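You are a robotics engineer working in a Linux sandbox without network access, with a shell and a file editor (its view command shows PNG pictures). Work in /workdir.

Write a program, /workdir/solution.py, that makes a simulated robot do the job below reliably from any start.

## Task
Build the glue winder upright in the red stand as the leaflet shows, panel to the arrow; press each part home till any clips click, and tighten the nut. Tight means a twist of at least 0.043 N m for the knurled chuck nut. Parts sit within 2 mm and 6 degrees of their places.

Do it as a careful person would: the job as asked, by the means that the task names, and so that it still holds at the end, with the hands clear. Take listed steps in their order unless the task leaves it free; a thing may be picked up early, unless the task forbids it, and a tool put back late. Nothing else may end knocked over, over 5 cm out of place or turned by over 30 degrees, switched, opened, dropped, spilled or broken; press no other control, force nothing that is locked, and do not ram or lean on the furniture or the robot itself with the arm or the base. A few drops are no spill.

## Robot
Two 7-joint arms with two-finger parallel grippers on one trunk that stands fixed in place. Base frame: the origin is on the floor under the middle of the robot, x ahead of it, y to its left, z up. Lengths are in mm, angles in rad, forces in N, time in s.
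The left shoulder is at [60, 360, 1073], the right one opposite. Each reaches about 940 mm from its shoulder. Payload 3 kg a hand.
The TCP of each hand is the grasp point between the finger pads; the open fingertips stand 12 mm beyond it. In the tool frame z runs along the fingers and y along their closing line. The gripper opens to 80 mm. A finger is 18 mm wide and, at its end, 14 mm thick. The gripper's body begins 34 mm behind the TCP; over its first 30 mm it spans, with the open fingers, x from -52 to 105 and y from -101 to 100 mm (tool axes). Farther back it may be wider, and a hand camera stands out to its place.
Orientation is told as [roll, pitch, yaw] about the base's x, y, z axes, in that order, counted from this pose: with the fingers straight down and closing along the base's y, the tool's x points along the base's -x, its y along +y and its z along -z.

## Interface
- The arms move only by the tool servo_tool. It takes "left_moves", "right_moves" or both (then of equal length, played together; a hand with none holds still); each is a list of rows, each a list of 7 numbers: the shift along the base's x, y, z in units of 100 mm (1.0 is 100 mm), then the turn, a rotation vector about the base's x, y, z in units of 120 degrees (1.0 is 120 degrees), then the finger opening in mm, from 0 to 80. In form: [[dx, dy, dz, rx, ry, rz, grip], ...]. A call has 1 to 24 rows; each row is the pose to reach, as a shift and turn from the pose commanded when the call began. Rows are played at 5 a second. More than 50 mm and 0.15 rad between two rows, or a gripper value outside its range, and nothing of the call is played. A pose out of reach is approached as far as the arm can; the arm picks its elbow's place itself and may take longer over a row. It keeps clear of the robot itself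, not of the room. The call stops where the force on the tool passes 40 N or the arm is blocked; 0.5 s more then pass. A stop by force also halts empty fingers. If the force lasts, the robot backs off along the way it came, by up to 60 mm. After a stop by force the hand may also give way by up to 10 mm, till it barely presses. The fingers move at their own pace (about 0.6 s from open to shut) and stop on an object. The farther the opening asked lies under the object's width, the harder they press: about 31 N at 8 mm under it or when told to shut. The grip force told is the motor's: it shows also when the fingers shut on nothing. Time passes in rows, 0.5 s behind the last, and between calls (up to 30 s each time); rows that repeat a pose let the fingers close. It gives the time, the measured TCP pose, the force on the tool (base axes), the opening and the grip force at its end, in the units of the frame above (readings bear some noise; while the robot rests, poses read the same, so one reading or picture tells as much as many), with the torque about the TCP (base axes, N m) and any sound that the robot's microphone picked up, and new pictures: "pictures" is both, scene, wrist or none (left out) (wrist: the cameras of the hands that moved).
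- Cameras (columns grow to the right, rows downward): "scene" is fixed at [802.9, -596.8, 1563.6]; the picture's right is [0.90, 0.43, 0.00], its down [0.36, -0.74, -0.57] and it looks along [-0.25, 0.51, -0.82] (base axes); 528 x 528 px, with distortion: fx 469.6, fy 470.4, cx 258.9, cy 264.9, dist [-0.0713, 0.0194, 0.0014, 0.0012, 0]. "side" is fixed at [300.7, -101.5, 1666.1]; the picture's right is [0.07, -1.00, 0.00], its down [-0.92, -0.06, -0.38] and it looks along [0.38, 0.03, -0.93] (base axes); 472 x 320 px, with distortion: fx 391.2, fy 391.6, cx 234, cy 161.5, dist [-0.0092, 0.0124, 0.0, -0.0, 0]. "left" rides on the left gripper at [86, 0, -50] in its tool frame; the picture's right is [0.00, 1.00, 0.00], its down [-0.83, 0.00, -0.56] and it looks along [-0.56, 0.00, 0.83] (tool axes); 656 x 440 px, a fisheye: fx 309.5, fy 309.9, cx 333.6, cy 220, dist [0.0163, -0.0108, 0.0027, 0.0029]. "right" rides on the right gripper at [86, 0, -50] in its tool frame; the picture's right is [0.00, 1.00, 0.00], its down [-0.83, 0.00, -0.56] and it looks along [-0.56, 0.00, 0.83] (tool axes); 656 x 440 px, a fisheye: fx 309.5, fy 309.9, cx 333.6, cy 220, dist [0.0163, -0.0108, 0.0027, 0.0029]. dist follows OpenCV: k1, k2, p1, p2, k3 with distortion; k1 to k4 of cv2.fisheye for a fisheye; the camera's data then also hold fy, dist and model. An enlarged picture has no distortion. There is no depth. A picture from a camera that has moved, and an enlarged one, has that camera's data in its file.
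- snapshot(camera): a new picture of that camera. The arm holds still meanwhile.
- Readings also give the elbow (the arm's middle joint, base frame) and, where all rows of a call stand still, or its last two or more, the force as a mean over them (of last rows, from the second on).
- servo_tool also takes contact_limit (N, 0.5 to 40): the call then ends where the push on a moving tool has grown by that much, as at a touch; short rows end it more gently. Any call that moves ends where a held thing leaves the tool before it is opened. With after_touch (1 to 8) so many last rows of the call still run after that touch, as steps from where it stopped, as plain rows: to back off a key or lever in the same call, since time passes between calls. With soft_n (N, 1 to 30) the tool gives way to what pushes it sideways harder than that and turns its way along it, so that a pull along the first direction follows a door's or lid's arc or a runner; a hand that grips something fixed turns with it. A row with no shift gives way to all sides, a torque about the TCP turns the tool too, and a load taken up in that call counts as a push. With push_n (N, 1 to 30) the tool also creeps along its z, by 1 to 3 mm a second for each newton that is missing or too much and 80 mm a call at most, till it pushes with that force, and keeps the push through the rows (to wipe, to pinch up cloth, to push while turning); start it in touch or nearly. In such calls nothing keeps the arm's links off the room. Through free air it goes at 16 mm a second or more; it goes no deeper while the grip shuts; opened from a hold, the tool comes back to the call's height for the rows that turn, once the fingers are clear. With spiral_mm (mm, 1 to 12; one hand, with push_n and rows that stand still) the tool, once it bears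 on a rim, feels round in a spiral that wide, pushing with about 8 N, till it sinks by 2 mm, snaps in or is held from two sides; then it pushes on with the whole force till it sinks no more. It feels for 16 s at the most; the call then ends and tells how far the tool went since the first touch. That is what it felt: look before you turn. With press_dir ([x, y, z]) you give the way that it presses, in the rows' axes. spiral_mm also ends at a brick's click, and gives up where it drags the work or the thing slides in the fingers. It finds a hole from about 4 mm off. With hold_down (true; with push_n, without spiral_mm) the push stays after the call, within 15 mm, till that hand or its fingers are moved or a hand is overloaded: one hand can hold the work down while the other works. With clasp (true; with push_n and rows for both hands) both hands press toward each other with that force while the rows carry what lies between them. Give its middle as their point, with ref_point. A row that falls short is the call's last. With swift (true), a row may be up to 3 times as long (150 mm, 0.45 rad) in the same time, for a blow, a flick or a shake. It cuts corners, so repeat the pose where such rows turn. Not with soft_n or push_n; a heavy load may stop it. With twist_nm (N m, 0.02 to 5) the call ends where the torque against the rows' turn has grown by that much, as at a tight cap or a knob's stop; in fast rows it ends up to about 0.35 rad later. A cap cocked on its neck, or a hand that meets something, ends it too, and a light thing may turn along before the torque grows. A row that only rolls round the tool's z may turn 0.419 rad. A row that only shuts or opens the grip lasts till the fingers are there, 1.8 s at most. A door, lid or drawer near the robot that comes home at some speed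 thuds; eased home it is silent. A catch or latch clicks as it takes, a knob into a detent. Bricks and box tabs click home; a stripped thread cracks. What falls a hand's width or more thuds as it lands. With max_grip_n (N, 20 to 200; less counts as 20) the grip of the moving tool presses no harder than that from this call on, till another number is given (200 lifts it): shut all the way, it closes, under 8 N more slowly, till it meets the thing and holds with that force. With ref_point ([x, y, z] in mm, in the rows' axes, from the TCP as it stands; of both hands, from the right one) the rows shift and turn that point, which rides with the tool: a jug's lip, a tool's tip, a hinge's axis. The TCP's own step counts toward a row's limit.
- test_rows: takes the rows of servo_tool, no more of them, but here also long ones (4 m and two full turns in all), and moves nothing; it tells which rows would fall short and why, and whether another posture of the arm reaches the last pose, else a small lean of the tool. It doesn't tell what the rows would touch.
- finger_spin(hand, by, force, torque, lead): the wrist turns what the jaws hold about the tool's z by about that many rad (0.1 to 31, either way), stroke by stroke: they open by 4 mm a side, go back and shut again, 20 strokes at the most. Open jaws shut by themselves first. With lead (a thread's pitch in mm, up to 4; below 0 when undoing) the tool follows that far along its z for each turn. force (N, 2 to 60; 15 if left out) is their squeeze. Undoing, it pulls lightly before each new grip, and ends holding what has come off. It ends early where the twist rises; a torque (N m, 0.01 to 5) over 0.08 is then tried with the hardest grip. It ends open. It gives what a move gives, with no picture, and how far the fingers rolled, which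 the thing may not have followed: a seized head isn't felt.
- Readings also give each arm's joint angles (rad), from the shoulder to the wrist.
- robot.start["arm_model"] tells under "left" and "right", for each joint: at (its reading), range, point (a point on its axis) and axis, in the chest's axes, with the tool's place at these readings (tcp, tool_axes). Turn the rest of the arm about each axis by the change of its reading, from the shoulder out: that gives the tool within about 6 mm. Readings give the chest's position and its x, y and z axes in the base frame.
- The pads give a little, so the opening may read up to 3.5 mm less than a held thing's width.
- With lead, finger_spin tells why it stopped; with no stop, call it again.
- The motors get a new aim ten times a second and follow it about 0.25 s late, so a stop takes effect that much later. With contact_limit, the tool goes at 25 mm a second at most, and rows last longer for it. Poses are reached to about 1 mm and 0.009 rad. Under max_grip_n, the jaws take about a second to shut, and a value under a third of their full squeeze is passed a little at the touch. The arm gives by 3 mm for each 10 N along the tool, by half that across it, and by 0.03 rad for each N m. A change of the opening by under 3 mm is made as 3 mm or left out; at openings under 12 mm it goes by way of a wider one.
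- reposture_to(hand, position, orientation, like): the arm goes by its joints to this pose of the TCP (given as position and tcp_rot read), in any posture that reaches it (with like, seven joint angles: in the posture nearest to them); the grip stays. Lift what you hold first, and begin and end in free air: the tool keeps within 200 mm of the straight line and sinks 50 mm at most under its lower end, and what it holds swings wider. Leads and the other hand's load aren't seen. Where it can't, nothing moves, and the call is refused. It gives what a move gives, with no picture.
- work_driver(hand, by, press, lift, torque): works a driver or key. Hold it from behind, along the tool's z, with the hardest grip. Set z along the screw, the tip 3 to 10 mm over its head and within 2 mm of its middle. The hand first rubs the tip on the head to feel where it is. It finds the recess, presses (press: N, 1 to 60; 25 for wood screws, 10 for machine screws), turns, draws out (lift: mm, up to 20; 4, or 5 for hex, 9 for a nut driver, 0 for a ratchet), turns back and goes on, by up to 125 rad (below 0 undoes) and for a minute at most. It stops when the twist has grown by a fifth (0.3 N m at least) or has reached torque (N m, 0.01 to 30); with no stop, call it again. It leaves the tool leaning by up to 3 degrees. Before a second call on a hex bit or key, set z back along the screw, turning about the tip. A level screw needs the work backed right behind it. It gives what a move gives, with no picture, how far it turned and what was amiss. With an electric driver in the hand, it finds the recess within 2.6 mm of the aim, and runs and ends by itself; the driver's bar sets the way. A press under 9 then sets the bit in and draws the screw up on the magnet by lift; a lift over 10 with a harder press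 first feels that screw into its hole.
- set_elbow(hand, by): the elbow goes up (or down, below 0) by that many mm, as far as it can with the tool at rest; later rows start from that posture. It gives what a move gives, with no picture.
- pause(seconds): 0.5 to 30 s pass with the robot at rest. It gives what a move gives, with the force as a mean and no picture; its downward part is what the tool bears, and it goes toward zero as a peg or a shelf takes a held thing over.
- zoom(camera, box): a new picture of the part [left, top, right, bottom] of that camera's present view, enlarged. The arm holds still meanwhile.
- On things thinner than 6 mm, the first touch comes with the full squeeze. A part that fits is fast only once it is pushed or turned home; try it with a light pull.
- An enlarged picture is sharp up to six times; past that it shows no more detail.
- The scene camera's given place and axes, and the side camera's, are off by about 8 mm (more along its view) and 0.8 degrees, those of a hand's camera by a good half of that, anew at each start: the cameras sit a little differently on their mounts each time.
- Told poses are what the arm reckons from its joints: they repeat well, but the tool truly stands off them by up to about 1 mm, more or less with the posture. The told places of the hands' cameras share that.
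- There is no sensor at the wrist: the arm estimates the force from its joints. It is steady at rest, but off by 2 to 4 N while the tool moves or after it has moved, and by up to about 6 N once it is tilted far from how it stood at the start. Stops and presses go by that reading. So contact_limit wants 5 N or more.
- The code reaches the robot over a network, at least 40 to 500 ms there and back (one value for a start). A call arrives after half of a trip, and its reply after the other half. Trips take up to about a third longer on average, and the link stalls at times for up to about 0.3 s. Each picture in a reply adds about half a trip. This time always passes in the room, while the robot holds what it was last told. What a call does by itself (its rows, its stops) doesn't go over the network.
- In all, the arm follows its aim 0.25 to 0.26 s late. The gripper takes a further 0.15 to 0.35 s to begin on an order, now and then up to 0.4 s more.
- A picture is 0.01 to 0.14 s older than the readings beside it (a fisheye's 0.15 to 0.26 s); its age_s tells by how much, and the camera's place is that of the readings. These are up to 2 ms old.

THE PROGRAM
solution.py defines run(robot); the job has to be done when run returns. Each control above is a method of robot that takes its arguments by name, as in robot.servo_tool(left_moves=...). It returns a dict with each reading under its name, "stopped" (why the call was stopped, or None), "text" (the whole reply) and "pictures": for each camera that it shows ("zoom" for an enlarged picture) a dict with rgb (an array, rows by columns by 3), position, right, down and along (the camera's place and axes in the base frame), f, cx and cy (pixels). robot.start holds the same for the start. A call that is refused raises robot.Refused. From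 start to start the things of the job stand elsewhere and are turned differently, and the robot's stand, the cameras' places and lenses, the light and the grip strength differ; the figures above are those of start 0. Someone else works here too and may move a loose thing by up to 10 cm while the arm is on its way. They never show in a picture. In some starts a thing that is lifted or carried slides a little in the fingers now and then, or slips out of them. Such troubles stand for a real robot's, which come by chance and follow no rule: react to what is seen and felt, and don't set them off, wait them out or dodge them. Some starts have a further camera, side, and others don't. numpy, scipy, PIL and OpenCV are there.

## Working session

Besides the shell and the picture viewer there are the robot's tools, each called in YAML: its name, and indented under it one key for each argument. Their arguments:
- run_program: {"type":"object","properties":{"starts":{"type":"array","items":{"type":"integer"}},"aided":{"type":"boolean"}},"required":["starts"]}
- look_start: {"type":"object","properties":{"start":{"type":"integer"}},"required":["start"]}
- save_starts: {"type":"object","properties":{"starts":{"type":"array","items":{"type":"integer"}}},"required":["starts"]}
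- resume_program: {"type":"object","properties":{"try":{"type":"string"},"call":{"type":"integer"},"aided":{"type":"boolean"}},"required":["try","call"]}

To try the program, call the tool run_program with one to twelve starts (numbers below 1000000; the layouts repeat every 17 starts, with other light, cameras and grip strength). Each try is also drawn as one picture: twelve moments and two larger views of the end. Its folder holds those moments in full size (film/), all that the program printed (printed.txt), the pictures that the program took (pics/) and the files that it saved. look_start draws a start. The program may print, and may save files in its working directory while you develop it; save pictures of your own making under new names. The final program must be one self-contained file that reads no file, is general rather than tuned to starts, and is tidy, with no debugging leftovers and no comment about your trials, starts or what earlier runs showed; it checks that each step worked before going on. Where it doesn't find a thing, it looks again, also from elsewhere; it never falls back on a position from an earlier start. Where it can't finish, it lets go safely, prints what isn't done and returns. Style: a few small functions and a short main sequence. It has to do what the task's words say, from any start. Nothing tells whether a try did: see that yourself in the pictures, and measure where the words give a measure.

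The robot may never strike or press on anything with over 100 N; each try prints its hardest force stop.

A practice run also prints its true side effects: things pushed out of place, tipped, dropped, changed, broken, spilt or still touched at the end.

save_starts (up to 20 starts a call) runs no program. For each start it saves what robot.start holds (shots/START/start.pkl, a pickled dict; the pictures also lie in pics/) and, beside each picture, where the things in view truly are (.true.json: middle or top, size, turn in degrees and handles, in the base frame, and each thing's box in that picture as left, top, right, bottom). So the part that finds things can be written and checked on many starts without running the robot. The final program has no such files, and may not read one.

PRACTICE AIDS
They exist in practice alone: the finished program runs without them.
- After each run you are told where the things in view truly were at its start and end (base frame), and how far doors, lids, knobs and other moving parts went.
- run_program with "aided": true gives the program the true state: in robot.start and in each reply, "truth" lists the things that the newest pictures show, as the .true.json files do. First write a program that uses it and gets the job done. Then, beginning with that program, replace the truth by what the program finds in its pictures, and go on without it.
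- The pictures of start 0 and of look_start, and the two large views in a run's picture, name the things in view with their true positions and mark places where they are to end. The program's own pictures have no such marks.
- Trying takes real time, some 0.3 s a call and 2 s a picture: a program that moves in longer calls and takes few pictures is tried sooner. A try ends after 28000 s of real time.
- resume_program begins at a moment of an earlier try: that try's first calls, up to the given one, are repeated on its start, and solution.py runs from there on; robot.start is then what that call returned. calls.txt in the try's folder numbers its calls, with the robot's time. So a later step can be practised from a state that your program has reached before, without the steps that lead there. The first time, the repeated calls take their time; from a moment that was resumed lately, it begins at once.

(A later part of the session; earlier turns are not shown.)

run_program:
  starts: [0,19,21,26,35,37]
  aided: true

```text
start 0: the program ran to its end; ended at 845 s after 429 calls; force stops 0; side effects: none; picture: runs/029_start0/film.png
truly, at the start (base frame, mm): tail piece middle [647.0, 50.0, 752.0], turned -79.0 degrees; blue contact board middle [506.0, -57.0, 754.0], turned -43.0 degrees; round cell middle [392.0, -25.0, 748.0], turned -52.0 degrees; green control board middle [541.0, 85.0, 754.0], turned -43.0 degrees; drive motor middle [582.0, -88.0, 751.0], turned -93.0 degrees; gearbox middle [595.0, -139.0, 761.0], turned -68.0 degrees; ball bearing middle [666.0, -225.0, 755.0], turned -45.0 degrees; winding rod middle [804.0, -88.0, 792.0], turned -45.0 degrees; cell sleeve middle [511.0, -163.0, 750.0], turned -99.0 degrees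; motor mount middle [666.0, 112.0, 751.0], turned 6.0 degrees; tool housing middle [763.0, -18.0, 756.0], turned -158.0 degrees; nose piece middle [716.0, -274.0, 756.0], turned -45.0 degrees; chuck body middle [786.0, -365.0, 746.0], turned 10.0 degrees; knurled chuck nut middle [628.0, -275.0, 748.0], turned -78.0 degrees; grey parts board middle [547.0, 39.0, 746.0], turned -43.0 degrees; leaflet middle [843.0, 135.0, 873.0], turned -41.0 degrees
truly, at the end (base frame, mm): tail piece middle [665.0, -63.0, 761.0], turned -45.0 degrees; blue contact board middle [665.0, -63.0, 763.0], turned -45.0 degrees; round cell middle [665.0, -63.0, 782.0], turned -60.0 degrees; green control board middle [665.0, -63.0, 800.0], turned -44.0 degrees; drive motor middle [665.0, -63.0, 819.0], turned -45.0 degrees; gearbox middle [665.0, -64.0, 845.0], turned -45.0 degrees; ball bearing middle [665.0, -64.0, 844.0], turned -58.0 degrees; winding rod middle [804.0, -88.0, 792.0], turned -45.0 degrees; cell sleeve middle [665.0, -63.0, 785.0], turned 135.0 degrees; motor mount middle [665.0, -63.0, 809.0], turned -45.0 degrees; tool housing middle [538.0, -149.0, 753.0], turned -180.0 degrees; nose piece middle [716.0, -274.0, 756.0], turned -45.0 degrees; chuck body middle [786.0, -365.0, 746.0], turned 10.0 degrees; knurled chuck nut middle [628.0, -275.0, 748.0], turned -78.0 degrees; grey parts board middle [547.0, 39.0, 746.0], turned -43.0 degrees; grey parts board middle [760.0, -180.0, 754.0], turned -45.0 degrees
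truly, parts that move: door lever turns from 0 (shut) to 40 (open) degrees: -0 at the start, -0 to -0 on the way, -0 at the end
bearing Trouble("the housing can't be taken")

start 19: the program ran to its end; ended at 266 s after 122 calls; force stops 0; side effects: gr charge is still touched; picture: runs/029_start19/film.png
truly, at the start (base frame, mm): tail piece middle [637.0, -7.0, 749.0], turned -12.0 degrees; blue contact board middle [410.0, -74.0, 754.0], turned -46.0 degrees; round cell middle [348.0, 51.0, 757.0], turned -119.0 degrees; green control board middle [453.0, 65.0, 754.0], turned -46.0 degrees; drive motor middle [445.0, -184.0, 751.0], turned 72.0 degrees; gearbox middle [557.0, -29.0, 761.0], turned -1.0 degrees; ball bearing middle [595.0, -225.0, 755.0], turned -45.0 degrees; collet middle [580.0, -122.0, 746.0], turned 132.0 degrees; winding rod middle [733.0, -88.0, 792.0], turned -45.0 degrees; cell sleeve middle [524.0, -132.0, 750.0], turned -30.0 degrees; motor mount middle [550.0, 94.0, 752.0], turned 77.0 degrees; tool housing middle [827.0, -85.0, 753.0], turned 39.0 degrees; nose piece middle [645.0, -274.0, 756.0], turned -45.0 degrees; chuck body middle [518.0, -258.0, 746.0], turned -143.0 degrees; knurled chuck nut middle [457.0, -136.0, 748.0], turned 91.0 degrees; leaflet middle [785.0, 153.0, 873.0], turned -45.0 degrees
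truly, at the end (base frame, mm): tail piece middle [594.0, -63.0, 761.0], turned -45.0 degrees; blue contact board middle [592.0, -61.0, 773.0], turned -46.0 degrees; round cell middle [348.0, 51.0, 757.0], turned -119.0 degrees; green control board middle [453.0, 65.0, 754.0], turned -46.0 degrees; drive motor middle [445.0, -184.0, 751.0], turned 72.0 degrees; gearbox middle [557.0, -29.0, 761.0], turned -1.0 degrees; ball bearing middle [595.0, -225.0, 755.0], turned -45.0 degrees; collet middle [580.0, -122.0, 746.0], turned 132.0 degrees; winding rod middle [733.0, -88.0, 792.0], turned -45.0 degrees; cell sleeve middle [524.0, -132.0, 750.0], turned -30.0 degrees; motor mount middle [550.0, 94.0, 752.0], turned 77.0 degrees; tool housing middle [827.0, -85.0, 753.0], turned 39.0 degrees; nose piece middle [645.0, -274.0, 756.0], turned -45.0 degrees; chuck body middle [518.0, -258.0, 746.0], turned -143.0 degrees; knurled chuck nut middle [457.0, -136.0, 748.0], turned 91.0 degrees; grey parts board middle [690.0, -180.0, 754.0], turned -45.0 degrees
truly, parts that move: door lever turns from 0 (shut) to 40 (open) degrees: -0 at the start, -0 to -0 on the way, -0 at the end
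tail piece Refused('row 1 steps farther than a row can; nothing moved')

start 21: the program ran to its end; ended at 572 s after 263 calls; force stops 0; side effects: none; picture: runs/029_start21/film.png
truly, at the start (base frame, mm): tail piece middle [394.0, 8.0, 747.0], turned 162.0 degrees; blue contact board middle [503.0, 9.0, 754.0], turned -45.0 degrees; round cell middle [539.0, -87.0, 757.0], turned 138.0 degrees; green control board middle [544.0, 149.0, 754.0], turned -45.0 degrees; drive motor middle [592.0, 10.0, 751.0], turned -135.0 degrees; gearbox middle [711.0, 92.0, 761.0], turned -143.0 degrees; ball bearing middle [664.0, -167.0, 755.0], turned -46.0 degrees; winding rod middle [804.0, -33.0, 792.0], turned -46.0 degrees; cell sleeve middle [507.0, 211.0, 750.0], turned 73.0 degrees; motor mount middle [690.0, 207.0, 747.0], turned -162.0 degrees; tool housing middle [830.0, -217.0, 753.0], turned -51.0 degrees; nose piece middle [712.0, -217.0, 756.0], turned -46.0 degrees; chuck body middle [551.0, -123.0, 746.0], turned 98.0 degrees; knurled chuck nut middle [599.0, -51.0, 748.0], turned 11.0 degrees; grey parts board middle [548.0, 103.0, 746.0], turned -45.0 degrees; leaflet middle [867.0, 215.0, 873.0], turned -44.0 degrees
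truly, at the end (base frame, mm): tail piece middle [665.0, 7.0, 761.0], turned 135.0 degrees; blue contact board middle [665.0, 7.0, 763.0], turned -46.0 degrees; round cell middle [665.0, 6.0, 782.0], turned 94.0 degrees; green control board middle [665.0, 6.0, 800.0], turned -45.0 degrees; drive motor middle [592.0, 10.0, 751.0], turned -135.0 degrees; gearbox middle [711.0, 92.0, 761.0], turned -143.0 degrees; ball bearing middle [664.0, -167.0, 755.0], turned -46.0 degrees; winding rod middle [804.0, -33.0, 792.0], turned -46.0 degrees; cell sleeve middle [665.0, 7.0, 785.0], turned -45.0 degrees; motor mount middle [690.0, 207.0, 747.0], turned -162.0 degrees; tool housing middle [830.0, -217.0, 753.0], turned -51.0 degrees; nose piece middle [712.0, -217.0, 756.0], turned -46.0 degrees; chuck body middle [495.0, -107.0, 746.0], turned 28.0 degrees; knurled chuck nut middle [599.0, -51.0, 748.0], turned 11.0 degrees; grey parts board middle [548.0, 103.0, 746.0], turned -45.0 degrees; grey parts board middle [759.0, -125.0, 754.0], turned -46.0 degrees
control board Trouble('the motor mount is nowhere to be seen')

start 26: the program ran to its end; ended at 343 s after 183 calls; force stops 0; side effects: gr holder is still touched; picture: runs/029_start26/film.png
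truly, at the start (base frame, mm): tail piece middle [534.0, 313.0, 747.0], turned -28.0 degrees; blue contact board middle [480.0, 46.0, 754.0], turned -42.0 degrees; round cell middle [574.0, 56.0, 757.0], turned 145.0 degrees; green control board middle [514.0, 188.0, 754.0], turned -42.0 degrees; drive motor middle [540.0, -32.0, 751.0], turned 21.0 degrees; gearbox middle [725.0, 149.0, 761.0], turned -2.0 degrees; ball bearing middle [580.0, -147.0, 755.0], turned -45.0 degrees; winding rod middle [718.0, -11.0, 792.0], turned -45.0 degrees; cell sleeve middle [482.0, -68.0, 750.0], turned -16.0 degrees; motor mount middle [570.0, 225.0, 752.0], turned 170.0 degrees; tool housing middle [644.0, 132.0, 756.0], turned 55.0 degrees; nose piece middle [629.0, -197.0, 756.0], turned -45.0 degrees; chuck body middle [422.0, 10.0, 746.0], turned -119.0 degrees; knurled chuck nut middle [549.0, -74.0, 748.0], turned -180.0 degrees; grey parts board middle [520.0, 142.0, 746.0], turned -42.0 degrees; grey parts board middle [674.0, -103.0, 754.0], turned -45.0 degrees
truly, at the end (base frame, mm): tail piece middle [629.0, 42.0, 761.0], turned -45.0 degrees; blue contact board middle [629.0, 43.0, 763.0], turned -45.0 degrees; round cell middle [574.0, 56.0, 757.0], turned 145.0 degrees; green control board middle [514.0, 188.0, 754.0], turned -42.0 degrees; drive motor middle [540.0, -32.0, 751.0], turned 21.0 degrees; gearbox middle [725.0, 149.0, 761.0], turned -2.0 degrees; ball bearing middle [580.0, -147.0, 755.0], turned -45.0 degrees; collet middle [767.0, -239.0, 746.0], turned -70.0 degrees; winding rod middle [718.0, -11.0, 792.0], turned -45.0 degrees; cell sleeve middle [629.0, 43.0, 790.0], turned 135.0 degrees; motor mount middle [570.0, 225.0, 752.0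], turned 170.0 degrees; tool housing middle [644.0, 132.0, 756.0], turned 55.0 degrees; nose piece middle [629.0, -197.0, 756.0], turned -45.0 degrees; chuck body middle [422.0, 10.0, 746.0], turned -119.0 degrees; knurled chuck nut middle [549.0, -74.0, 748.0], turned -180.0 degrees; grey parts board middle [520.0, 142.0, 746.0], turned -42.0 degrees
contact board Trouble("the cell sleeve doesn't go into the tail piece")

start 35: the program ran to its end; ended at 1202 s after 598 calls; force stops 1, the hardest at 40 N; side effects: gr chuck is still touched; picture: runs/029_start35/film.png
truly, at the start (base frame, mm): tail piece middle [670.0, 6.0, 747.0], turned 102.0 degrees; blue contact board middle [433.0, -62.0, 754.0], turned -45.0 degrees; round cell middle [594.0, 131.0, 757.0], turned 142.0 degrees; green control board middle [474.0, 78.0, 754.0], turned -45.0 degrees; drive motor middle [565.0, -134.0, 751.0], turned -22.0 degrees; gearbox middle [478.0, -109.0, 761.0], turned -44.0 degrees; ball bearing middle [586.0, -212.0, 755.0], turned -46.0 degrees; collet middle [491.0, -149.0, 746.0], turned -90.0 degrees; winding rod middle [726.0, -77.0, 792.0], turned -46.0 degrees; cell sleeve middle [600.0, 55.0, 755.0], turned 46.0 degrees; motor mount middle [419.0, -134.0, 747.0], turned 114.0 degrees; tool housing middle [687.0, -137.0, 758.0], turned -136.0 degrees; nose piece middle [635.0, -262.0, 756.0], turned -46.0 degrees; chuck body middle [515.0, -135.0, 746.0], turned -129.0 degrees; knurled chuck nut middle [528.0, -251.0, 748.0], turned -159.0 degrees; leaflet middle [787.0, 145.0, 873.0], turned -48.0 degrees
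truly, at the end (base frame, mm): tail piece middle [594.0, -63.0, 761.0], turned 135.0 degrees; blue contact board middle [594.0, -63.0, 763.0], turned -45.0 degrees; round cell middle [594.0, -63.0, 782.0], turned 101.0 degrees; green control board middle [594.0, -63.0, 800.0], turned -44.0 degrees; drive motor middle [594.0, -63.0, 818.0], turned -44.0 degrees; gearbox middle [595.0, -63.0, 844.0], turned -44.0 degrees; ball bearing middle [594.0, -63.0, 843.0], turned -70.0 degrees; collet middle [537.0, 135.0, 751.0], turned -53.0 degrees; winding rod middle [726.0, -77.0, 792.0], turned -46.0 degrees; cell sleeve middle [594.0, -63.0, 785.0], turned -44.0 degrees; motor mount middle [594.0, -63.0, 809.0], turned 136.0 degrees; tool housing middle [594.0, -63.0, 807.0], turned -45.0 degrees; nose piece middle [594.0, -63.0, 852.0], turned -45.0 degrees; chuck body middle [595.0, -62.0, 868.0], turned -124.0 degrees; knurled chuck nut middle [528.0, -251.0, 748.0], turned -159.0 degrees; grey parts board middle [681.0, -169.0, 754.0], turned -46.0 degrees
truly, parts that move: door lever turns from 0 (shut) to 40 (open) degrees: -0 at the start, -0 to -0 on the way, -0 at the end
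nose piece Trouble('the right arm was stopped in row 2 (right hand): the force on the tool passed its limit at 40 N (the readings are from after the stop); the commanded pose is now the measured one')

start 37: the program ran to its end; ended at 682 s after 329 calls; force stops 0; side effects: gr gears is still touched; picture: runs/029_start37/film.png
truly, at the start (base frame, mm): tail piece middle [623.0, 192.0, 747.0], turned 74.0 degrees; blue contact board middle [433.0, 8.0, 754.0], turned -45.0 degrees; round cell middle [594.0, -248.0, 757.0], turned 26.0 degrees; green control board middle [474.0, 148.0, 754.0], turned -45.0 degrees; drive motor middle [455.0, 205.0, 751.0], turned 24.0 degrees; gearbox middle [357.0, 135.0, 761.0], turned -142.0 degrees; ball bearing middle [595.0, -154.0, 755.0], turned -45.0 degrees; collet middle [360.0, -42.0, 746.0], turned 24.0 degrees; winding rod middle [733.0, -17.0, 792.0], turned -45.0 degrees; cell sleeve middle [513.0, 4.0, 750.0], turned -36.0 degrees; motor mount middle [394.0, -71.0, 747.0], turned -41.0 degrees; tool housing middle [508.0, -63.0, 753.0], turned -56.0 degrees; nose piece middle [645.0, -204.0, 756.0], turned -45.0 degrees; chuck body middle [478.0, -157.0, 746.0], turned 120.0 degrees; knurled chuck nut middle [876.0, -24.0, 748.0], turned 10.0 degrees; leaflet middle [790.0, 236.0, 873.0], turned -49.0 degrees
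truly, at the end (base frame, mm): tail piece middle [594.0, 7.0, 761.0], turned 135.0 degrees; blue contact board middle [594.0, 7.0, 763.0], turned -45.0 degrees; round cell middle [594.0, 7.0, 782.0], turned 15.0 degrees; green control board middle [594.0, 7.0, 800.0], turned -45.0 degrees; drive motor middle [594.0, 7.0, 819.0], turned -45.0 degrees; gearbox middle [594.0, 7.0, 882.0], turned 135.0 degrees; ball bearing middle [595.0, -154.0, 755.0], turned -45.0 degrees; collet middle [360.0, -42.0, 746.0], turned 24.0 degrees; winding rod middle [733.0, -17.0, 792.0], turned -45.0 degrees; cell sleeve middle [594.0, 7.0, 785.0], turned 135.0 degrees; motor mount middle [594.0, 7.0, 809.0], turned -45.0 degrees; tool housing middle [575.0, 157.0, 790.0], turned 0.0 degrees; nose piece middle [645.0, -204.0, 756.0], turned -45.0 degrees; chuck body middle [478.0, -157.0, 746.0], turned 120.0 degrees; knurled chuck nut middle [876.0, -24.0, 748.0], turned 10.0 degrees; grey parts board middle [689.0, -110.0, 754.0], turned -45.0 degrees
truly, parts that move: door lever turns from 0 (shut) to 40 (open) degrees: -0 at the start, -0 to -0 on the way, -0 at the end
motor Trouble("the gearbox doesn't go into the motor")
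```

```bash
cd /workdir; sed -n '/checkpoint bearing/,$p' runs/029_start35/log.txt | grep -v home_in | cut -c1-230
```

```text
checkpoint bearing call 406 t None cpu 237 MB 493
housing right 90/90 stopover [433.05  60.87 759.    87.75 -23.51 -23.51] []
 measure housing True moved [ 0.17  0.05 -1.16] 3.1 [ 717.84 -169.13  756.69   41.19 -101.34 -101.34] low -2.32 vs truth [-0.56  0.11 -1.49] yaw -136.0 tilt 90.0
housing right 90/90 stopover [433.05  60.87 759.    87.75 -23.51 -23.51] []
  width 31.7 of 32.0 34.5
housing left 270/-50 last []
 measure housing True moved [-0.96  0.94 -2.22] 0.2 [432.28  62.11 757.08  87.71 -23.71 -23.71] low -1.92 vs truth [-1.39  1.24 -1.09] yaw -30.0 tilt 90.0
housing left 270/-50 last []
  width 31.5 of 32.0 35.1
 sight 438 moved [ 0.14  0.69  0.3   0.14 -0.07  0.22] build [-0.03 -0.79  1.09] in stand [ -1.36   1.52 145.74  -0.1    0.35   0.36] last [  0.8    0.22 100.15   0.22   0.77  -0.  ] 0.65
checkpoint over housing call 438 t None cpu 242 MB 493
 sight 441 moved [-0.05 -0.05 -0.04  0.07  0.03 -0.08] build [-0.18  0.08 -0.21] in stand [  1.27  -0.45 103.01  -0.03   0.38  -0.24] last [  0.8    0.22 100.15   0.22   0.77  -0.  ] 0.63
  peck gearbox [-0.9   0.48 15.09 -0.01 -0.16  0.32] h -3.26 [0.5 0.9 1.9]
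 sight 445 moved [-0.04 -0.01 -0.01  0.01  0.05  0.03] build [-0.37  0.51 -0.09] in stand [ 1.03 -0.8  78.1  -0.31  0.39  0.64] last [  0.8    0.22 100.15   0.22   0.77  -0.  ] 0.62
  peck motor mount [-0.07  0.49 10.37  0.23  0.14 -0.02] h -3.53 [0.5 0.4 1.4]
 sight 449 moved [-0.02 -0.28 -0.05 -0.23 -0.04 -0.06] build [ 0.01 -0.33  0.16] in stand [ 0.02  0.07 29.51 -0.65 -0.12  0.18] last [  0.8    0.22 100.15   0.22   0.77  -0.  ] 0.62
  peck tail piece [-0.18 -0.13  9.18 -0.1   0.03  0.03] h -3.92 [0.4 0.6 0.8]
   press from 9.18
   press gone [ 0.4 -0.1 -1. ] lag [-0.05  0.48  0.58] [ 0.2 -0.1  2.6] 31.5 0.2
   press gone [ 0.4  0.2 -1.2] lag [0.59 0.42 2.88] [ 0.  -0.4  5.8] 31.5 0.2
   press gone [ 0.5  0.3 -1.5] lag [1.37 0.41 5.08] [ 0.  -0.1 11.8] 31.5 0.3
   press gone [ 0.5 -0.1 -1.6] lag [ 2.11 -0.07  7.48] [ 0.1  0.6 15.7] 31.5 0.3
   press gone [-0.2  0.2 -2.5] lag [ 2.14 -0.24  9.08] [ 0.6 -0.2 19. ] 31.5 0.4
   press gone [-0.1  0.2 -2.5] lag [ 2.26 -0.27 10.68] [ 0.3 -0.1 22. ] 31.5 0.4
   press gone [ 0.1  0.1 -2.5] lag [ 2.53 -0.36 11.88] [-0.2  0.2 24. ] 31.5 0.4
 sight 462 moved [-0.12  0.19 -0.07  0.25  0.16  0.07] build [ 0.16  0.1  -0.28] in stand [-0.34  0.14 21.49 -0.06  0.08  0.2 ] last [  0.8    0.22 100.15   0.22   0.77  -0.  ] 0.61
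SEATED housing [-0.63  0.05  7.25  0.02 -0.15  0.07] want 7.1 shown 0.61
True cont [-0.3  0.7 59.7]/0.0 moto [-0.3  0.7 68.7]/0.0 moto [-0.3  0.6 78.7]/0.0 gear [  0.4  -0.2 104.7]/0.0 bear [  0.4  -0.2 103.7]/0.0 nut [  85.7 -178.9    7.1]/0.0
   press gone [-0.1 -0.1 -1.6] lag [-0.58  0.71  0.37] [-0.2  0.5  2.1] 7.2 0.3
   press gone [ 0.3 -0.4 -1.9] lag [-0.25  0.34  2.57] [-0.7  0.8  6.3] 7.2 0.2
   press gone [ 0.4  0.  -2.1] lag [0.56 0.02 4.87] [-0.8  0.3  9.7] 7.2 0.1
   press gone [-0.1  0.4 -2.4] lag [0.85 0.07 7.07] [-0.3 -0.7 14.9] 7.2 0.2
   press gone [ 0.1  0.  -2.6] lag [ 1.42 -0.26  9.37] [-0.9 -0.1 18.8] 7.2 0.2
   press gone [ 0.1  0.1 -2.7] lag [ 2.02 -0.45 11.77] [-1.  -0.7 22.6] 7.2 0.3
   press gone [-0.4  0.1 -2.9] lag [ 2.13 -0.59 14.07] [-0.7 -0.9 28.3] 7.2 0.6
   press gone [ 0.  -0.5 -2.9] lag [ 2.58 -1.17 15.55] [-1.1 -0.3 30. ] 7.2 0.6
   press gone [-0.1 -0.2 -2.9] lag [ 2.84 -1.32 16.75] [-0.5 -0.8 32.2] 7.2 0.7
 sight 481 moved [ 0.1   0.41  0.    0.04 -0.16 -0.12] build [ 0.09  0.42 -0.2 ] in stand [-0.    0.19 21.42 -0.03 -0.07  0.09] last [  0.8    0.22 100.15   0.22   0.77  -0.  ] 0.52
SEATED housing [-0.26  0.13  7.2  -0.01 -0.18 -0.09] want 7.1 shown 0.52
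True cont [ 0.7 -0.4 59.9]/0.0 moto [-0.   0.3 68.9]/0.0 moto [ 0.7 -0.5 78.9]/0.0 gear [  0.7  -0.5 104.9]/0.0 bear [  1.4   0.2 103.9]/0.0 nut [  86.  -179.2    7.3]/0.0
checkpoint housing call 481 t None cpu 249 MB 493
nose piece right 180/0 last []
 measure nose piece True moved [-0.33 -0.35  0.98] 0.3 [ 635.18 -261.91  749.42    0.     -0.    134.13] low 3.77 vs truth [ 0.18  0.09 -1.13] yaw -46.0 tilt 0.0
nose piece right 180/0 last []
  width 25.5 of 26.0 35.9
 sight 496 moved [ 0.05 -0.49  0.9  -3.44  0.09 -0.11] build [ 0.92 -0.55 -0.22] in stand [ -0.39   0.48 134.77   0.15  -5.51 179.75] last [-0.07  0.33 21.3   0.15 -0.03  0.15] 0.60
checkpoint over nose piece call 496 t None cpu 251 MB 493
 sight 499 moved [ 0.03 -0.04  0.05 -0.02  0.04  0.15] build [-0.54  0.24 -0.01] in stand [   0.3     0.5   128.64    0.36   -0.03 -179.56] last [-0.14  0.34 21.24  0.2   0.03  0.11] 0.58
  peck gearbox [  0.4   -0.16  40.24   0.29  -0.11 179.84] h -3.16 [0.4 0.3 2.4]
 sight 503 moved [-0.16  0.03 -0.15  0.09 -0.01 -0.08] build [ 0.16  0.05 -0.08] in stand [  0.3   -0.13 114.37  -0.35   0.17 179.9 ] last [-0.14  0.26 21.22  0.25  0.06  0.12] 0.52
  peck housing [  -0.8    -0.35   86.74   -0.37   -0.3  -179.76] h -3.26 [ 0.7 -0.1  1.7]
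   press from 86.74
   press gone [ 0.4  0.1 -0.3] lag [-0.01  0.59  1.94] [-0.2 -0.3  3.3] 25.5 0.2
   press gone [ 0.5  0.1 -0.5] lag [0.84 0.95 4.24] [-0.5 -0.5  7. ] 25.5 0.1
   press gone [ 0.5  0.  -0.7] lag [1.7  1.24 6.54] [ 1.2 -0.3 10.2] 25.3 0.2
   press gone [ 0.2 -0.3 -1.9] lag [2.01 1.23 7.84] [ 0.6 -0.1 13.6] 25.5 0.5
   press gone [ 0.2 -0.3 -2. ] lag [ 2.49  1.27 10.24] [ 0.  -0.6 17.9] 25.5 0.5
   press gone [ 0.3  0.1 -2.1] lag [ 3.09  1.75 12.18] [ 0.4 -1.2 20.7] 25.3 0.7
   press gone [ 0.4  0.1 -2.1] lag [ 3.55  2.12 13.38] [ 0.2 -1.1 22.8] 25.3 0.7
   press gone [ 0.  -0.1 -2.1] lag [ 3.61  2.27 14.58] [ 0.4 -0.7 24.7] 25.3 0.9
 sight 517 moved [-0.65  0.68  0.66  0.56 -0.04  0.17] build [-0.26 -0.4   0.42] in stand [  -0.1    -0.11  106.4     0.1     0.21 -179.47] last [-0.14  0.32 21.25  0.3   0.04  0.13] 0.61
SEATED nose piece [  -0.02    0.02   85.15    0.17   -0.26 -179.6 ] want 84.15 shown 0.61
False moto [ 0.  -0.1 68.8]/0.0 moto [ 0.  -0.2 78.8]/0.0 gear [  0.   -0.3 104.8]/0.0 bear [  0.   -0.3 103.8]/0.0 hous [ 0.  -0.1 66.8]/0.0 nut [  85.3 -179.     7.2]/0.0
   press gone [ 0.4  0.1 -0.4] lag [0.8  0.37 1.88] [-0.3  0.   2.7] 6.7 0.2
   press gone [ 0.1  0.2 -0.6] lag [1.27 0.78 4.18] [-0.1 -0.3  7.2] 6.7 0.2
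   press gone [-0.2  0.  -0.7] lag [1.49 1.01 6.58] [ 0.8 -0.7 10.5] 6.7 0.2
   press gone [ 0.2  0.2 -0.5] lag [2.07 1.55 9.28] [ 0.5 -1.5 16.6] 6.7 0.3
   press gone [ 0.1  0.2 -0.6] lag [ 2.47  2.16 11.68] [ 1.2 -1.4 19.4] 6.7 0.3
   press gone [ 0.2 -0.2 -0.6] lag [ 2.89  2.35 14.18] [ 0.5 -0.3 25.1] 6.7 0.5
   press gone [ 0.2  0.2 -0.6] lag [ 3.4   2.9  16.68] [ 0.5 -1.3 29.1] 6.7 0.6
   press gone [ 0.1 -0.1 -0.6] lag [ 3.57  3.05 17.88] [ 0.3  0.3 30.1] 6.7 0.7
   press gone [ 0.3 -0.1 -0.7] lag [ 4.01  3.05 18.98] [-0.4  0.2 34.1] 6.7 0.8
 sight 536 moved [ 0.53 -0.61  0.27 -0.   -0.11  0.05] build [0.06 0.64 0.53] in stand [  -0.24    0.    106.13   -0.06    0.21 -179.42] last [-0.3   0.33 21.39  0.36  0.13  0.19] 0.61
SEATED nose piece [  -0.13    0.2    84.75    0.14   -0.35 -179.61] want 84.15 shown 0.61
True moto [-0.3  0.1 68.3]/0.0 moto [ 0.4 -0.7 78.3]/0.0 gear [  0.4  -0.8 104.3]/0.0 bear [  0.4  -0.8 103.3]/0.0 hous [-0.3  0.1 66.3]/0.0 nut [  85.7 -179.5    6.7]/0.0
checkpoint nose piece call 536 t None cpu 255 MB 493
chuck body right end stopover [544.7  130.14 751.96  52.38 -90.73 -90.73] []
 measure chuck body True moved [-0.07 -0.29  0.72] 175.4 [ 522.56 -140.7   745.48  -83.03  -41.09   41.09] low -1.47 vs truth [ 0.13 -0.03 -0.52] yaw -129.0 tilt 91.0
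chuck body right 90/-50 last ['collet']
collet right 30/0 stopover [537.17 134.49 745.65   0.     0.    30.  ] []
 measure collet True moved [ 0.06 -0.16  0.18] 1.3 [ 490.87 -149.02  739.42   -0.      0.      4.93] low -1.24 vs truth [-0.13 -0.02 -0.01] yaw -90.0 tilt 0.0
collet right 30/0 stopover [537.17 134.49 745.65   0.     0.    30.  ] []
  width 4.9 of 6.3 35.2
chuck body right 90/-50 last []
 measure chuck body True moved [-0.05  0.13 -2.25] 0.1 [ 522.52 -140.55  743.23  -83.01  -41.15   41.15] low -3.71 vs truth [ 0.08  0.11 -2.77] yaw -129.0 tilt 91.0
chuck body right 90/-60 last []
   # 564 servo_tool stopped in row 4 (right hand): the force on the tool changed by as much as was asked; the commanded pose now lies on the row's line, as far along as the tool got right joints allow a turn about the tool's z of:
  width 11.2 of 12.7 35.1
 sight 571 moved [-0.08 -1.94 -0.15 -0.52  0.25  0.13] build [0.12 0.76 0.23] in stand [  1.61  -3.03 136.3   -0.53   0.1   30.5 ] last [ -0.22  -0.03 106.08   0.2   -0.05   0.54] 0.56
checkpoint over chuck body call 571 t None cpu 260 MB 493
 sight 574 moved [ 0.03  0.03 -0.07  0.85 -0.1   0.06] build [ 0.22 -0.09 -0.03] in stand [  0.17   0.33 127.74   0.76  -0.05  30.48] last [ -0.23  -0.05 106.09   0.09  -0.02   0.54] 0.53
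  peck gearbox [-0.17  0.64 40.74  0.29  0.06 30.02] h -2.66 [1.3 0.8 1.4]
   press from 40.74
   press gone [ 0.  -0.4 -2.8] lag [ 0.52  0.12 -0.01] [-1.  -0.2  1.5] 11.2 0.2
   press gone [ 0.   0.  -4.3] lag [0.52 0.24 0.99] [-1.   0.   6.3] 11.2 0.2
   press gone [-0.3 -0.1 -4.7] lag [0.81 0.37 3.09] [ 0.   0.4 11.6] 11.2 0.2
   press gone [-0.4 -0.2 -5.6] lag [0.94 0.38 4.69] [-1.3  1.1 13.6] 11.2 0.4
   press gone [-0.8 -0.6 -5.9] lag [ 0.9  -0.09  6.89] [-1.1  1.5 18.3] 11.2 0.5
   press gone [-0.8 -0.2 -6. ] lag [ 0.83 -0.15  8.67] [-2.2  0.9 23. ] 11.2 0.7
   press gone [-0.9 -0.1 -5.8] lag [ 0.72 -0.21 10.07] [-1.9  0.9 26.4] 11.2 0.8
 sight 587 moved [ 0.33 -0.54  0.41 -1.26  0.55 -0.72] build [ 0.19 -0.08  0.27] in stand [ -0.11  -0.33 117.73  -0.85   0.13  29.47] last [ -0.23  -0.03 106.09   0.09  -0.1    0.54] 0.53
SEATED chuck body [-0.33 -0.2  35.8  -0.97  0.27 29.32] want 35.0 shown 0.53
True moto [-0.3 -0.7 77.8]/0.0 gear [ -0.3  -0.8 103.8]/0.0 bear [  0.5  -1.5 102.8]/0.0 hous [-0.3 -0.7 65.8]/0.0 nose [ -0.2  -0.9 111.8]/0.0 nut [  85.7 -180.2    6.2]/0.0
   press gone [-0.8 -0.5 -1.9] lag [-0.13  0.14  0.38] [1.3 0.5 1.8] 6.7 0.3
   press gone [ 0.5  0.4 -2.2] lag [0.61 0.69 2.58] [0.6 0.3 4.3] 6.7 0.3
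   press gone [ 0.2  0.7 -2.5] lag [1.01 1.47 4.78] [0.5 0.1 9.4] 6.7 0.2
   press gone [ 0.2  0.1 -2.7] lag [1.51 1.59 7.08] [ 0.4  1.  12.8] 6.7 0.3
   press gone [ 0.7  0.5 -2.8] lag [2.53 2.15 9.48] [ 0.8  0.4 19.4] 6.7 0.4
   # 598 servo_tool stopped in row 2 (right hand): the force on the tool passed its limit at 40 N (the readings are from after the stop); the commanded pose is now the measured one right joints allow a turn about the tool's z of: 
Traceback (most recent call last):
  File "solution.py", line 1738, in run
    arm=press_on_top(room,arm,part,TOP[name]); watch(room,arm,room.things[name].pose[:3,3]); note(is_home(room,arm,part),stack(P,room))
  File "solution.py", line 1545, in press_on_top
    press(arm, force, 9)
    ~~~~~^^^^^^^^^^^^^^^
  File "solution.py", line 1519, in press
    arm.go([shift(*aside[:2], -down) @ arm.aim], rest=1)
    ~~~~~~^^^^^^^^^^^^^^^^^^^^^^^^^^^^^^^^^^^^^^^^^^^^^^
  File "solution.py", line 755, in go
    raise Trouble(f"the {self.side} arm was {self.reply['stopped']}")
<run_path>.Trouble: the right arm was stopped in row 2 (right hand): the force on the tool passed its limit at 40 N (the readings are from after the stop); the commanded pose is now the measured one
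```

```bash
cd /workdir; grep -h -E "missing|WRONG" runs/029_start*/log.txt | cut -c1-420; echo; sed -n '/checkpoint tail/,$p' runs/029_start19/log.txt | grep -v home_in | cut -c1-230 | head -30; echo; sed -n '/checkpoint contact/,$p' runs/029_start26/log.txt | grep -v home_in | cut -c1-200 | head -32
```

```text
missing [] ['stopped', 'text', '6.01 times; it has an f, cx and cy of its own', 'truth', 'pictures']
missing [] ['stopped', 'text', '6.02 times; it has an f, cx and cy of its own', 'truth', 'pictures']
WRONG chuck body vs truth [ 2.    3.55 -6.41] yaw -143.0 tilt 94.0
missing ['motor mount'] ['stopped', 'text', '6.01 times; it has an f, cx and cy of its own', 'truth', 'pictures']
missing [] ['stopped', 'text', '6.06 times; it has an f, cx and cy of its own', 'truth', 'pictures']
missing ['cell sleeve'] ['stopped', 'text', '4.66 times; it has an f, cx and cy of its own', 'truth', 'pictures']
missing [] ['stopped', 'text', '3.17 times; it has an f, cx and cy of its own', 'truth', 'pictures']

checkpoint tail piece call 98 t None cpu 57 MB 449
contact board right 180/0 last []
 measure contact board True moved [-0.19  0.2  -0.18] 1.1 [410.29 -74.27 752.39  -0.     0.   134.42] low 8.11 vs truth [ 0.29 -0.27 -0.01] yaw -46.0 tilt 0.0
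contact board right 180/0 last []
  width 17.8 of 19.2 32.4
 sight 112 moved [-1.71  0.2   0.61  3.14  0.34 -0.39] build [ 0.05 -0.07 -0.18] in stand [  1.47  -0.37  35.87  -0.45   5.06 179.45] last [-0.26  0.09 14.14 -0.05  0.08 -0.24] 0.23
 sight 114 moved [-0.34 -0.17  0.31 -0.82  2.03  0.5 ] build [-0.   -0.    0.01] in stand [   1.81   -0.19   36.16    3.62   -3.8  -179.84] last [-0.28  0.09 14.15 -0.07  0.06 -0.25] 0.24
 sight 116 moved [ 0.08 -0.06 -0.12 -1.01  0.89  0.73] build [ 0.01 -0.01 -0.01] in stand [   1.72   -0.14   36.05    4.97   -2.22 -179.06] last [-0.27  0.08 14.14 -0.06  0.09 -0.29] 0.27
checkpoint over contact board call 116 t None cpu 60 MB 449
 sight 119 moved [ 0.96 -0.03  0.11  4.15 -1.28 -0.4 ] build [ 0.16 -0.12  0.04] in stand [ -1.57   0.41  29.83   2.31   6.62 179.49] last [-0.25  0.07 14.12 -0.05  0.1  -0.25] 0.21
 sight 121 moved [ 1.19  0.22  0.75  4.49 -2.11 -0.17] build [-0.    0.   -0.08] in stand [ -2.74   0.25  30.7    5.62  13.62 178.83] last [-0.24  0.07 14.12 -0.05  0.09 -0.24] 0.64
Traceback (most recent call last):
  File "solution.py", line 1736, in run
    insert(room,arm); note(is_home(room,arm,part),stack(P,room))
    ~~~~~~^^^^^^^^^^
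  File "solution.py", line 1567, in insert
    steer(room, arm, gate, (3, 1.5, 0, -0.5))
    ~~~~~^^^^^^^^^^^^^^^^^^^^^^^^^^^^^^^^^^^^
  File "solution.py", line 1473, in steer
    arm.go([shift(z=(arm.tool - arm.aim)[2, 3]) @ arm.aim_for(tool) for tool in tools], rest=1, **options)
    ~~~~~~^^^^^^^^^^^^^^^^^^^^^^^^^^^^^^^^^^^^^^^^^^^^^^^^^^^^^^^^^^^^^^^^^^^^^^^^^^^^^^^^^^^^^^^^^^^^^^^^
  File "solution.py", line 754, in go
    if self.play(poses, grip, rest, **options):
       ~~~~~~~~~^^^^^^^^^^^^^^^^^^^^^^^^^^^^^^
  File "solution.py", line 745, in play
    self.read(self.robot.servo_tool(**{f"{self.side}_moves": rows}, **options))
              ~~~~~~~~~~~~~~~~~~~~~^^^^^^^^^^^^^^^^^^^^^^^^^^^^^^^^^^^^^^^^^^^
  File "solution.py", line 1632, in g
    s.calls+=1; o=f(**k); s.last=o
                  ~^^^^^

checkpoint contact board call 111 t None cpu 60 MB 452
cell sleeve left 90/60 last []
 measure cell sleeve True moved [-0.56 -0.09  0.53] 1.8 [487.14 -48.02 749.37  89.37 -12.49 -12.49] low 0.48 vs truth [-0.59 -0.12 -0.63] yaw -16.0 tilt 90.0
cell sleeve left 90/60 last []
  width 24.8 of 25.0 35.0
 sight 126 moved [ 0.02  0.14 -0.32  0.53 -0.19  0.19] build [0.7  0.78 0.57] in stand [  -0.42   -1.3    44.3     0.08   -0.46 -179.84] last [-0.01 -0.13 21.3  -0.05  0.04  0.59] 0.34
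checkpoint over cell sleeve call 126 t None cpu 63 MB 452
 sight 129 moved [ 0.    0.04  1.31 -0.    0.01 -0.03] build [-0.17 -0.29 -0.09] in stand [  0.18  -0.08  31.92   0.27   0.18 179.84] last [ 0.   -0.16 21.3  -0.03  0.04  0.68] 0.31
 sight 131 moved [-0.02 -0.05 -0.14 -0.07  0.03 -0.04] build [ 0.01 -0.   -0.06] in stand [  0.2   -0.03  31.83   0.22   0.08 179.8 ] last [ 0.03 -0.17 21.3  -0.01  0.04  0.65] 0.29
 sight 133 moved [ 0.   -0.   -0.   -0.   -0.   -0.01] build [ 0.  0. -0.] in stand [  0.2   -0.03  31.83   0.22   0.07 179.8 ] last [ 0.08 -0.16 21.3   0.01  0.04  0.64] 0.29
  peck tail piece [  0.75  -0.15  12.07   0.11   0.05 179.94] h -1.03 [0.6 2.3 7.7]
  peck tail piece [ -0.41  -0.    11.98  -0.6   -0.22 179.95] h -1.12 [-0.3  2.9  7.1]
  peck tail piece [  -0.33   -0.08   11.96   -0.02   -0.05 -179.64] h -1.14 [-0.8  3.4  8.5]
 sight 141 moved [ 0.01 -0.02  0.07 -0.05  0.02 -0.07] build [-0.02  0.12 -0.12] in stand [  -0.32   -0.74   30.63   -0.14    0.18 -179.69] last [ 0.17 -0.13 21.3   0.    0.04  0.64] 0.29
 sight 143 moved [ 0.02  0.05  0.07  0.1  -0.05  0.17] build [-0.02 -0.01  0.12] in stand [  -0.33   -0.78   30.58   -0.22    0.03 -179.52] last [ 0.23 -0.1  21.3   0.    0.04  0.64] 0.32
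 sight 145 moved [-0.01 -0.05 -0.04 -0.1   0.04 -0.17] build [-0.01 -0.02 -0.04] in stand [  -0.33   -0.71   30.58   -0.15    0.18 -179.7 ] last [ 0.25 -0.08 21.3  -0.    0.05  0.64] 0.32
  peck tail piece [  0.42   0.23  12.08  -0.28  -0.1  179.67] h -1.02 [-0.4  2.   6.2]
  peck tail piece [   0.11    0.41   12.15   -0.21   -0.26 -179.95] h -0.95 [-1.6  1.9  6.3]
  peck tail piece [   0.26   -0.29   12.28    0.38    0.28 -179.91] h -0.82 [-0.2  2.4  5.4]
 sight 153 moved [ 0.02  0.06  0.03  0.13 -0.05  0.18] build [-0.01  0.04  0.11] in stand [  -0.22   -0.96   30.26    0.12   -0.65 -179.51] last [ 0.33 -0.01 21.3  -0.01  0.05  0.64] 0.32
 sight 155 moved [-0.02 -0.04 -0.   -0.08  0.04 -0.11] build [-0.01 -0.08  0.1 ] in stand [  -0.25   -0.86   30.15    0.18   -0.53 -179.63] last [ 0.38  0.02 21.3  -0.01  0.05  0.64] 0.30
 sight 157 moved [-0.01  0.   -0.04  0.01  0.    0.02] build [ 0.    0.01 -0.02] in stand [  -0.24   -0.87   30.13    0.18   -0.54 -179.6 ] last [ 0.4   0.02 21.29 -0.01  0.05  0.64] 0.30
  peck tail piece [   0.12    0.04   11.72    0.09    0.47 -179.74] h -1.38 [-1.3  1.4  8.2]
  peck tail piece [   0.54    0.18   11.72    0.09    0.47 -179.74] h -1.38 [-2.7  2.8  7.9]
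  peck tail piece [  0.19  -0.15  12.06   0.05   0.52 179.84] h -1.04 [-0.8  4.5  7.8]
 sight 165 moved [0.   0.03 0.01 0.07 0.01 0.01] build [ 0.3  -0.14 -0.2 ] in stand [ -0.28  -0.48  30.23   0.31   1.   179.92] last [ 0.42  0.03 21.29 -0.01  0.05  0.64] 0.30
 sight 167 moved [-0.    0.    0.04  0.01 -0.    0.01] build [-0.01 -0.06  0.1 ] in stand [ -0.31  -0.43  30.16   0.31   1.01 179.93] last [ 0.45  0.05 21.29 -0.01  0.05  0.64] 0.32
 sight 169 moved [-0.01 -0.   -0.02  0.    0.    0.01] build [ 0.    0.   -0.01] in stand [ -0.31  -0.44  30.15   0.3    1.01 179.94] last [ 0.47  0.07 21.29 -0.01  0.05  0.64] 0.31
  peck tail piece [  -0.11   -0.38   11.91    0.13    0.09 -179.9 ] h -1.19 [0.9 4.  6.9]
  peck tail piece [  -0.11    0.18   11.91    0.13    0.09 -179.9 ] h -1.19 [0.  3.5 9.6]
  peck tail piece [  0.43   0.28  11.84   0.04  -0.45 179.9 ] h -1.26 [-0.8  3.1  6.8]
 sight 177 moved [-0.01 -0.02 -0.03 -0.03  0.04 -0.03] build [-0.03  0.24 -0.22] in stand [  0.37   0.1   29.94   0.09  -0.48 179.77] last [ 0.47  0.01 21.3  -0.01  0.06  0.43] 0.60
```

```bash
cd /workdir; sed -n '/checkpoint motor call/,$p' runs/029_start37/log.txt | grep -v home_in | cut -c1-200 | head -30; echo;  sed -n '/checkpoint bearing/,$p' runs/029_start0/log.txt | cut -c1-200 | head -40; cat dev/v.py
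```

```text
checkpoint motor call 273 t None cpu 96 MB 499
gearbox left 0/0 last []
 measure gearbox True moved [-0.18  0.11  0.05] 0.2 [356.73 135.52 739.29  -0.    -0.    37.91] low -1.24 vs truth [-0.27  0.52 -0.01] yaw -142.0 tilt 0.0
gearbox left 0/0 last []
  width 14.9 of 14.9 42.9
 sight 288 moved [ 0.82  0.18 -1.54  0.37 -2.24  0.05] build [-0.04 -0.22 -0.18] in stand [ -0.14   3.35 123.33   1.71  -1.46  -2.94] last [-0.7  -0.15 66.58  0.17 -0.38 -0.23] 0.62
checkpoint over gearbox call 288 t None cpu 98 MB 499
 sight 291 moved [-0.15 -0.02  0.12 -0.08 -0.09  0.09] build [ 0.06  0.09 -0.06] in stand [ -1.33  -0.83 119.9    0.05  -0.42  -0.28] last [-0.62 -0.18 66.62  0.18 -0.4  -0.23] 0.61
  peck motor [ 0.16  0.28 47.28 -0.19 -0.02 -0.05] h 24.43 [-1.7  0.5  0.4]
  peck motor [ 0.16  0.3  47.28 -0.13 -0.02 -0.05] h 24.43 [-2.   0.   0.3]
  peck motor [ 0.02 -0.85 46.88 -0.19 -0.02 -0.05] h 24.03 [-2.2  1.  -0.8]
 sight 299 moved [ 0.07 -0.01 -0.05 -0.05 -0.01 -0.14] build [-0.07  0.1   0.06] in stand [ -0.64  -1.08 119.5    0.    -0.43  -0.43] last [-0.61 -0.2  66.63  0.2  -0.43 -0.25] 0.62
  peck motor [-0.09  0.46 47.67  0.37  0.12  0.26] h 24.82 [-0.4 -0.7 -0.1]
  peck motor [ 0.24 -1.01 47.57 -0.31  0.01 -0.17] h 24.72 [-0.4  0.8  0.3]
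  peck motor [-0.32  0.48 47.17  0.2  -0.28  0.27] h 24.32 [-1.5 -0.4  0.2]
 sight 307 moved [ 0.    0.05 -0.    0.08 -0.06  0.17] build [-0.11  0.05  0.1 ] in stand [ -1.07   0.32 120.1    0.48  -0.77   0.19] last [-0.55 -0.2  66.6   0.19 -0.45 -0.28] 0.60
  peck motor [ 0.37 -0.86 47.21 -0.23 -0.03  0.03] h 24.36 [-1.   0.1  0.8]
  peck motor [-0.04  0.22 46.81  0.06  0.37  0.02] h 23.96 [-0.5 -0.1 -0.4]
  peck motor [-0.34  0.13 47.31 -0.23 -0.03  0.03] h 24.46 [-0.7  0.6  0.2]
 sight 315 moved [ 0.07 -0.03 -0.04 -0.07 -0.    0.02] build [-0.08  0.29 -0.06] in stand [ -1.04   0.1  119.92   0.01  -0.48  -0.24] last [-0.5  -0.21 66.57  0.21 -0.49 -0.31] 0.61
  peck motor [-0.1  -0.39 47.55 -0.32  0.01  0.08] h 24.70 [-0.8 -0.1  0.6]
  peck motor [-0.01 -0.11 47.25  0.08 -0.28 -0.45] h 24.40 [-1.4  0.5 -0.6]
  peck motor [ 0.06 -0.01 47.26 -0.03  0.41  0.01] h 24.41 [-1.5  0.3  1.1]
 sight 323 moved [-0.06  0.03  0.03  0.05  0.08 -0.38] build [-0.02 -0.1  -0.25] in stand [ -1.    -0.26 120.01   0.34  -0.    -0.68] last [-0.49 -0.2  66.55  0.21 -0.51 -0.34] 0.61
  peck motor [ 0.86  0.45 47.24  0.25 -0.18  0.17] h 24.39 [-0.6  0.7 -0.3]
  peck motor [ 0.07 -0.57 47.25 -0.27  0.1   0.19] h 24.40 [-1.6  0.3 -0.1]
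  peck motor [ 0.54  0.52 47.64  0.02 -0.07 -0.22] h 24.79 [-1.6  0.5 -0.3]
Traceback (most recent call last):
  File "solution.py", line 1736, in run
    insert(room,arm); note(is_home(room,arm,part),stack(P,room))

checkpoint bearing call 332 t None cpu 94 MB 477
housing right 270/-90L0S-30 stopover [ 537.6  -193.77  753.18    0.    127.28  127.28] []
  refold right [ 1.68 -0.97 -0.98  2.43 -0.75  1.43  0.85] [-1.42  0.99  2.17  2.41 -0.8   1.52 -0.29]
 measure housing True moved [0.13 1.53 0.21] 3.6 [ 779.96  -57.81  755.35   22.7  -115.04 -115.04] low 2.17 vs truth [-0.13  1.82 -0.83] yaw -158.0 tilt 93.0
housing right 270/-90L0S-30 stopover [ 537.6  -193.77  753.18    0.    127.28  127.28] []
    home_in [-0.36  0.46  2.35] [-0.2 -0.5  1.6] None
    home_in [ 0.04 -0.14 -0.05] [-1.3 -0.2  2.4] None
  width 31.5 of 32.0 30.9
    home_in [0.2  0.3  1.77] [-0.4 -0.1  1. ] None
    home_in [0.5  0.6  1.67] [-1.1 -1.7  3.8] None
    home_in [0.5  0.1  0.87] [ 0.2 -0.8  6.3] None
    home_in [0.1  0.1  0.47] [-0.5 -1.6  8.7] None
housing left 270/-50 last []
 measure housing False moved [-0.34  0.3  -0.02] 0.4 [ 537.36 -193.33  753.61    0.01  127.27  127.27] low 0.43 vs truth [-55.63  30.67   0.44] yaw 175.0 tilt 90.0
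housing right 270/-90 stopover [ 537.6  -193.77  753.18    0.    127.28  127.28] []
 measure housing True moved [0.11 0.33 0.41] 0.4 [ 589.72 -222.91  752.73    4.97  124.95  124.95] low -0.45 vs truth [ 0.3   0.94 -0.45] yaw 175.0 tilt 90.0
housing right 270/-90 stopover [ 537.6  -193.77  753.18    0.    127.28  127.28] []
    home_in [0.   0.34 1.47] [ 0.2 -1.3  0.9] None
    home_in [0.1  0.14 0.57] [-0.2 -0.3  0.2] None
    home_in [ 0.2   0.04 -0.73] [-0.9 -0.1 -0.8] None
    home_in [ 0.2  -0.26 -0.03] [-0.3  0.5  0.3] None
  width 31.5 of 32.0 30.7
    home_in [0.2  0.49 2.1 ] [ 0.5 -0.8 -0.5] None
    home_in [ 0.4   0.39 -0.2 ] [ 0.1 -1.2 -0.3] None
housing left 270/-50 last []
 measure housing True moved [-2.35 -0.32 -0.82] 0.3 [ 535.92 -193.68  752.1     0.37 -127.11 -127.11] low -1.08 vs truth [-2.34  0.32 -1.08] yaw -180.0 tilt 90.0
housing right 270/-60 stopover [ 537.6  -148.85  739.83    0.      0.    180.  ] []
 measure housing True moved [ 2.31 -0.39  0.14] 0.0 [ 538.2  -194.07  752.24    0.32 -127.14 -127.14] low -0.94 vs truth [-0.03 -0.07 -0.93] yaw -180.0 tilt 90.0
housing left 270/-50 last []
 measure housing True moved [-2.32  0.31 -0.28] 0.1 [ 535.83 -193.77  751.96    0.24 -127.17 -127.17] low -1.22 vs truth [-2.35  0.23 -1.21] yaw -180.0 tilt 90.0
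housing right 270/-60 stopover [ 537.6  -148.85  739.83    0.      0.    180.  ] []
 measure housing True moved [ 2.23 -0.21  0.55] 0.0 [ 538.08 -193.98  752.51    0.29 -127.15 -127.15] low -0.67 vs truth [-0.12  0.02 -0.66] yaw -180.0 tilt 90.0
housing left 270/-50 last []
 measure housing True moved [-2.33  0.05 -0.65] 0.1 [ 535.86 -193.94  751.86    0.44 -127.08 -127.08] low -1.32 vs truth [-2.45  0.06 -1.32] yaw -180.0 tilt 90.0
housing right 270/-60 stopover [ 537.6  -148.85  739.83    0.      0.    180.  ] []
 measure housing True moved [ 2.19 -0.01  0.36] 0.1 [ 538.01 -193.95  752.22    0.38 -127.12 -127.11] low -0.96 vs truth [-0.25  0.05 -0.96] yaw -180.0 tilt 90.0
housing left 270/-50 last []
 measure housing True moved [-2.03  0.09  0.07] 0.0 [ 535.97 -193.86  752.29    0.35 -127.12 -127.12] low -0.89 vs truth [-2.28  0.14 -0.88] yaw -180.0 tilt 90.0
housing right 270/-60 stopover [ 537.6  -148.85  739.83    0.      0.    180.  ] []
 measure housing True moved [2.03 0.06 0.07] 0.1 [ 537.93 -193.8   752.36    0.25 -127.17 -127.16] low -0.82 vs truth [-0.25  0.2  -0.81] yaw -180.0 tilt 90.0
import sys,cv2,numpy as np,glob
r=sys.argv[1]; ims=[cv2.imread(glob.glob(f'/workdir/runs/{r}/d{int(n):03d}_*.jpg')[0]) for n in sys.argv[2:]]
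im=np.vstack(ims); 
if len(ims)>2: im=cv2.resize(im,None,fx=.75,fy=.75,interpolation=cv2.INTER_AREA)
cv2.imwrite('/tmp/a.jpg',im)
```

```bash
cd /workdir; sed -n '/checkpoint motor call/,/checkpoint over gearbox/p' runs/029_start37/log.txt | cut -c1-200; sed -n 272,290p runs/029_start37/calls.txt | cut -c1-250; python3 dev/v.py 029_start26 129 177
```

```text
checkpoint motor call 273 t None cpu 96 MB 499
gearbox left 0/0 last []
 measure gearbox True moved [-0.18  0.11  0.05] 0.2 [356.73 135.52 739.29  -0.    -0.    37.91] low -1.24 vs truth [-0.27  0.52 -0.01] yaw -142.0 tilt 0.0
gearbox left 0/0 last []
    home_in [ 0.27 -0.22 16.86] [-1.5  1.   0.3] None
    home_in [ 1.17  0.68 10.36] [-1.6  0.2 -0.6] None
    home_in [2.57 1.18 1.56] [-2.7  0.4 -0.5] None
    home_in [1.17 1.08 0.56] [-2.2  0.5  0.5] None
  width 14.9 of 14.9 42.9
 sight 288 moved [ 0.82  0.18 -1.54  0.37 -2.24  0.05] build [-0.04 -0.22 -0.18] in stand [ -0.14   3.35 123.33   1.71  -1.46  -2.94] last [-0.7  -0.15 66.58  0.17 -0.38 -0.23] 0.62
checkpoint over gearbox call 288 t None cpu 98 MB 499
272 579.6 s zoom
273 580.0 s zoom
274 584.7 s servo_tool
275 588.8 s servo_tool
276 589.1 s zoom
277 593.9 s servo_tool
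278 594.1 s zoom
279 597.7 s servo_tool
280 599.3 s servo_tool
281 601.3 s servo_tool
282 603.0 s servo_tool
283 604.7 s servo_tool
284 607.1 s servo_tool
285 612.4 s servo_tool
286 617.2 s servo_tool
287 617.5 s zoom
288 618.0 s zoom
289 622.5 s servo_tool
290 622.8 s zoom
```

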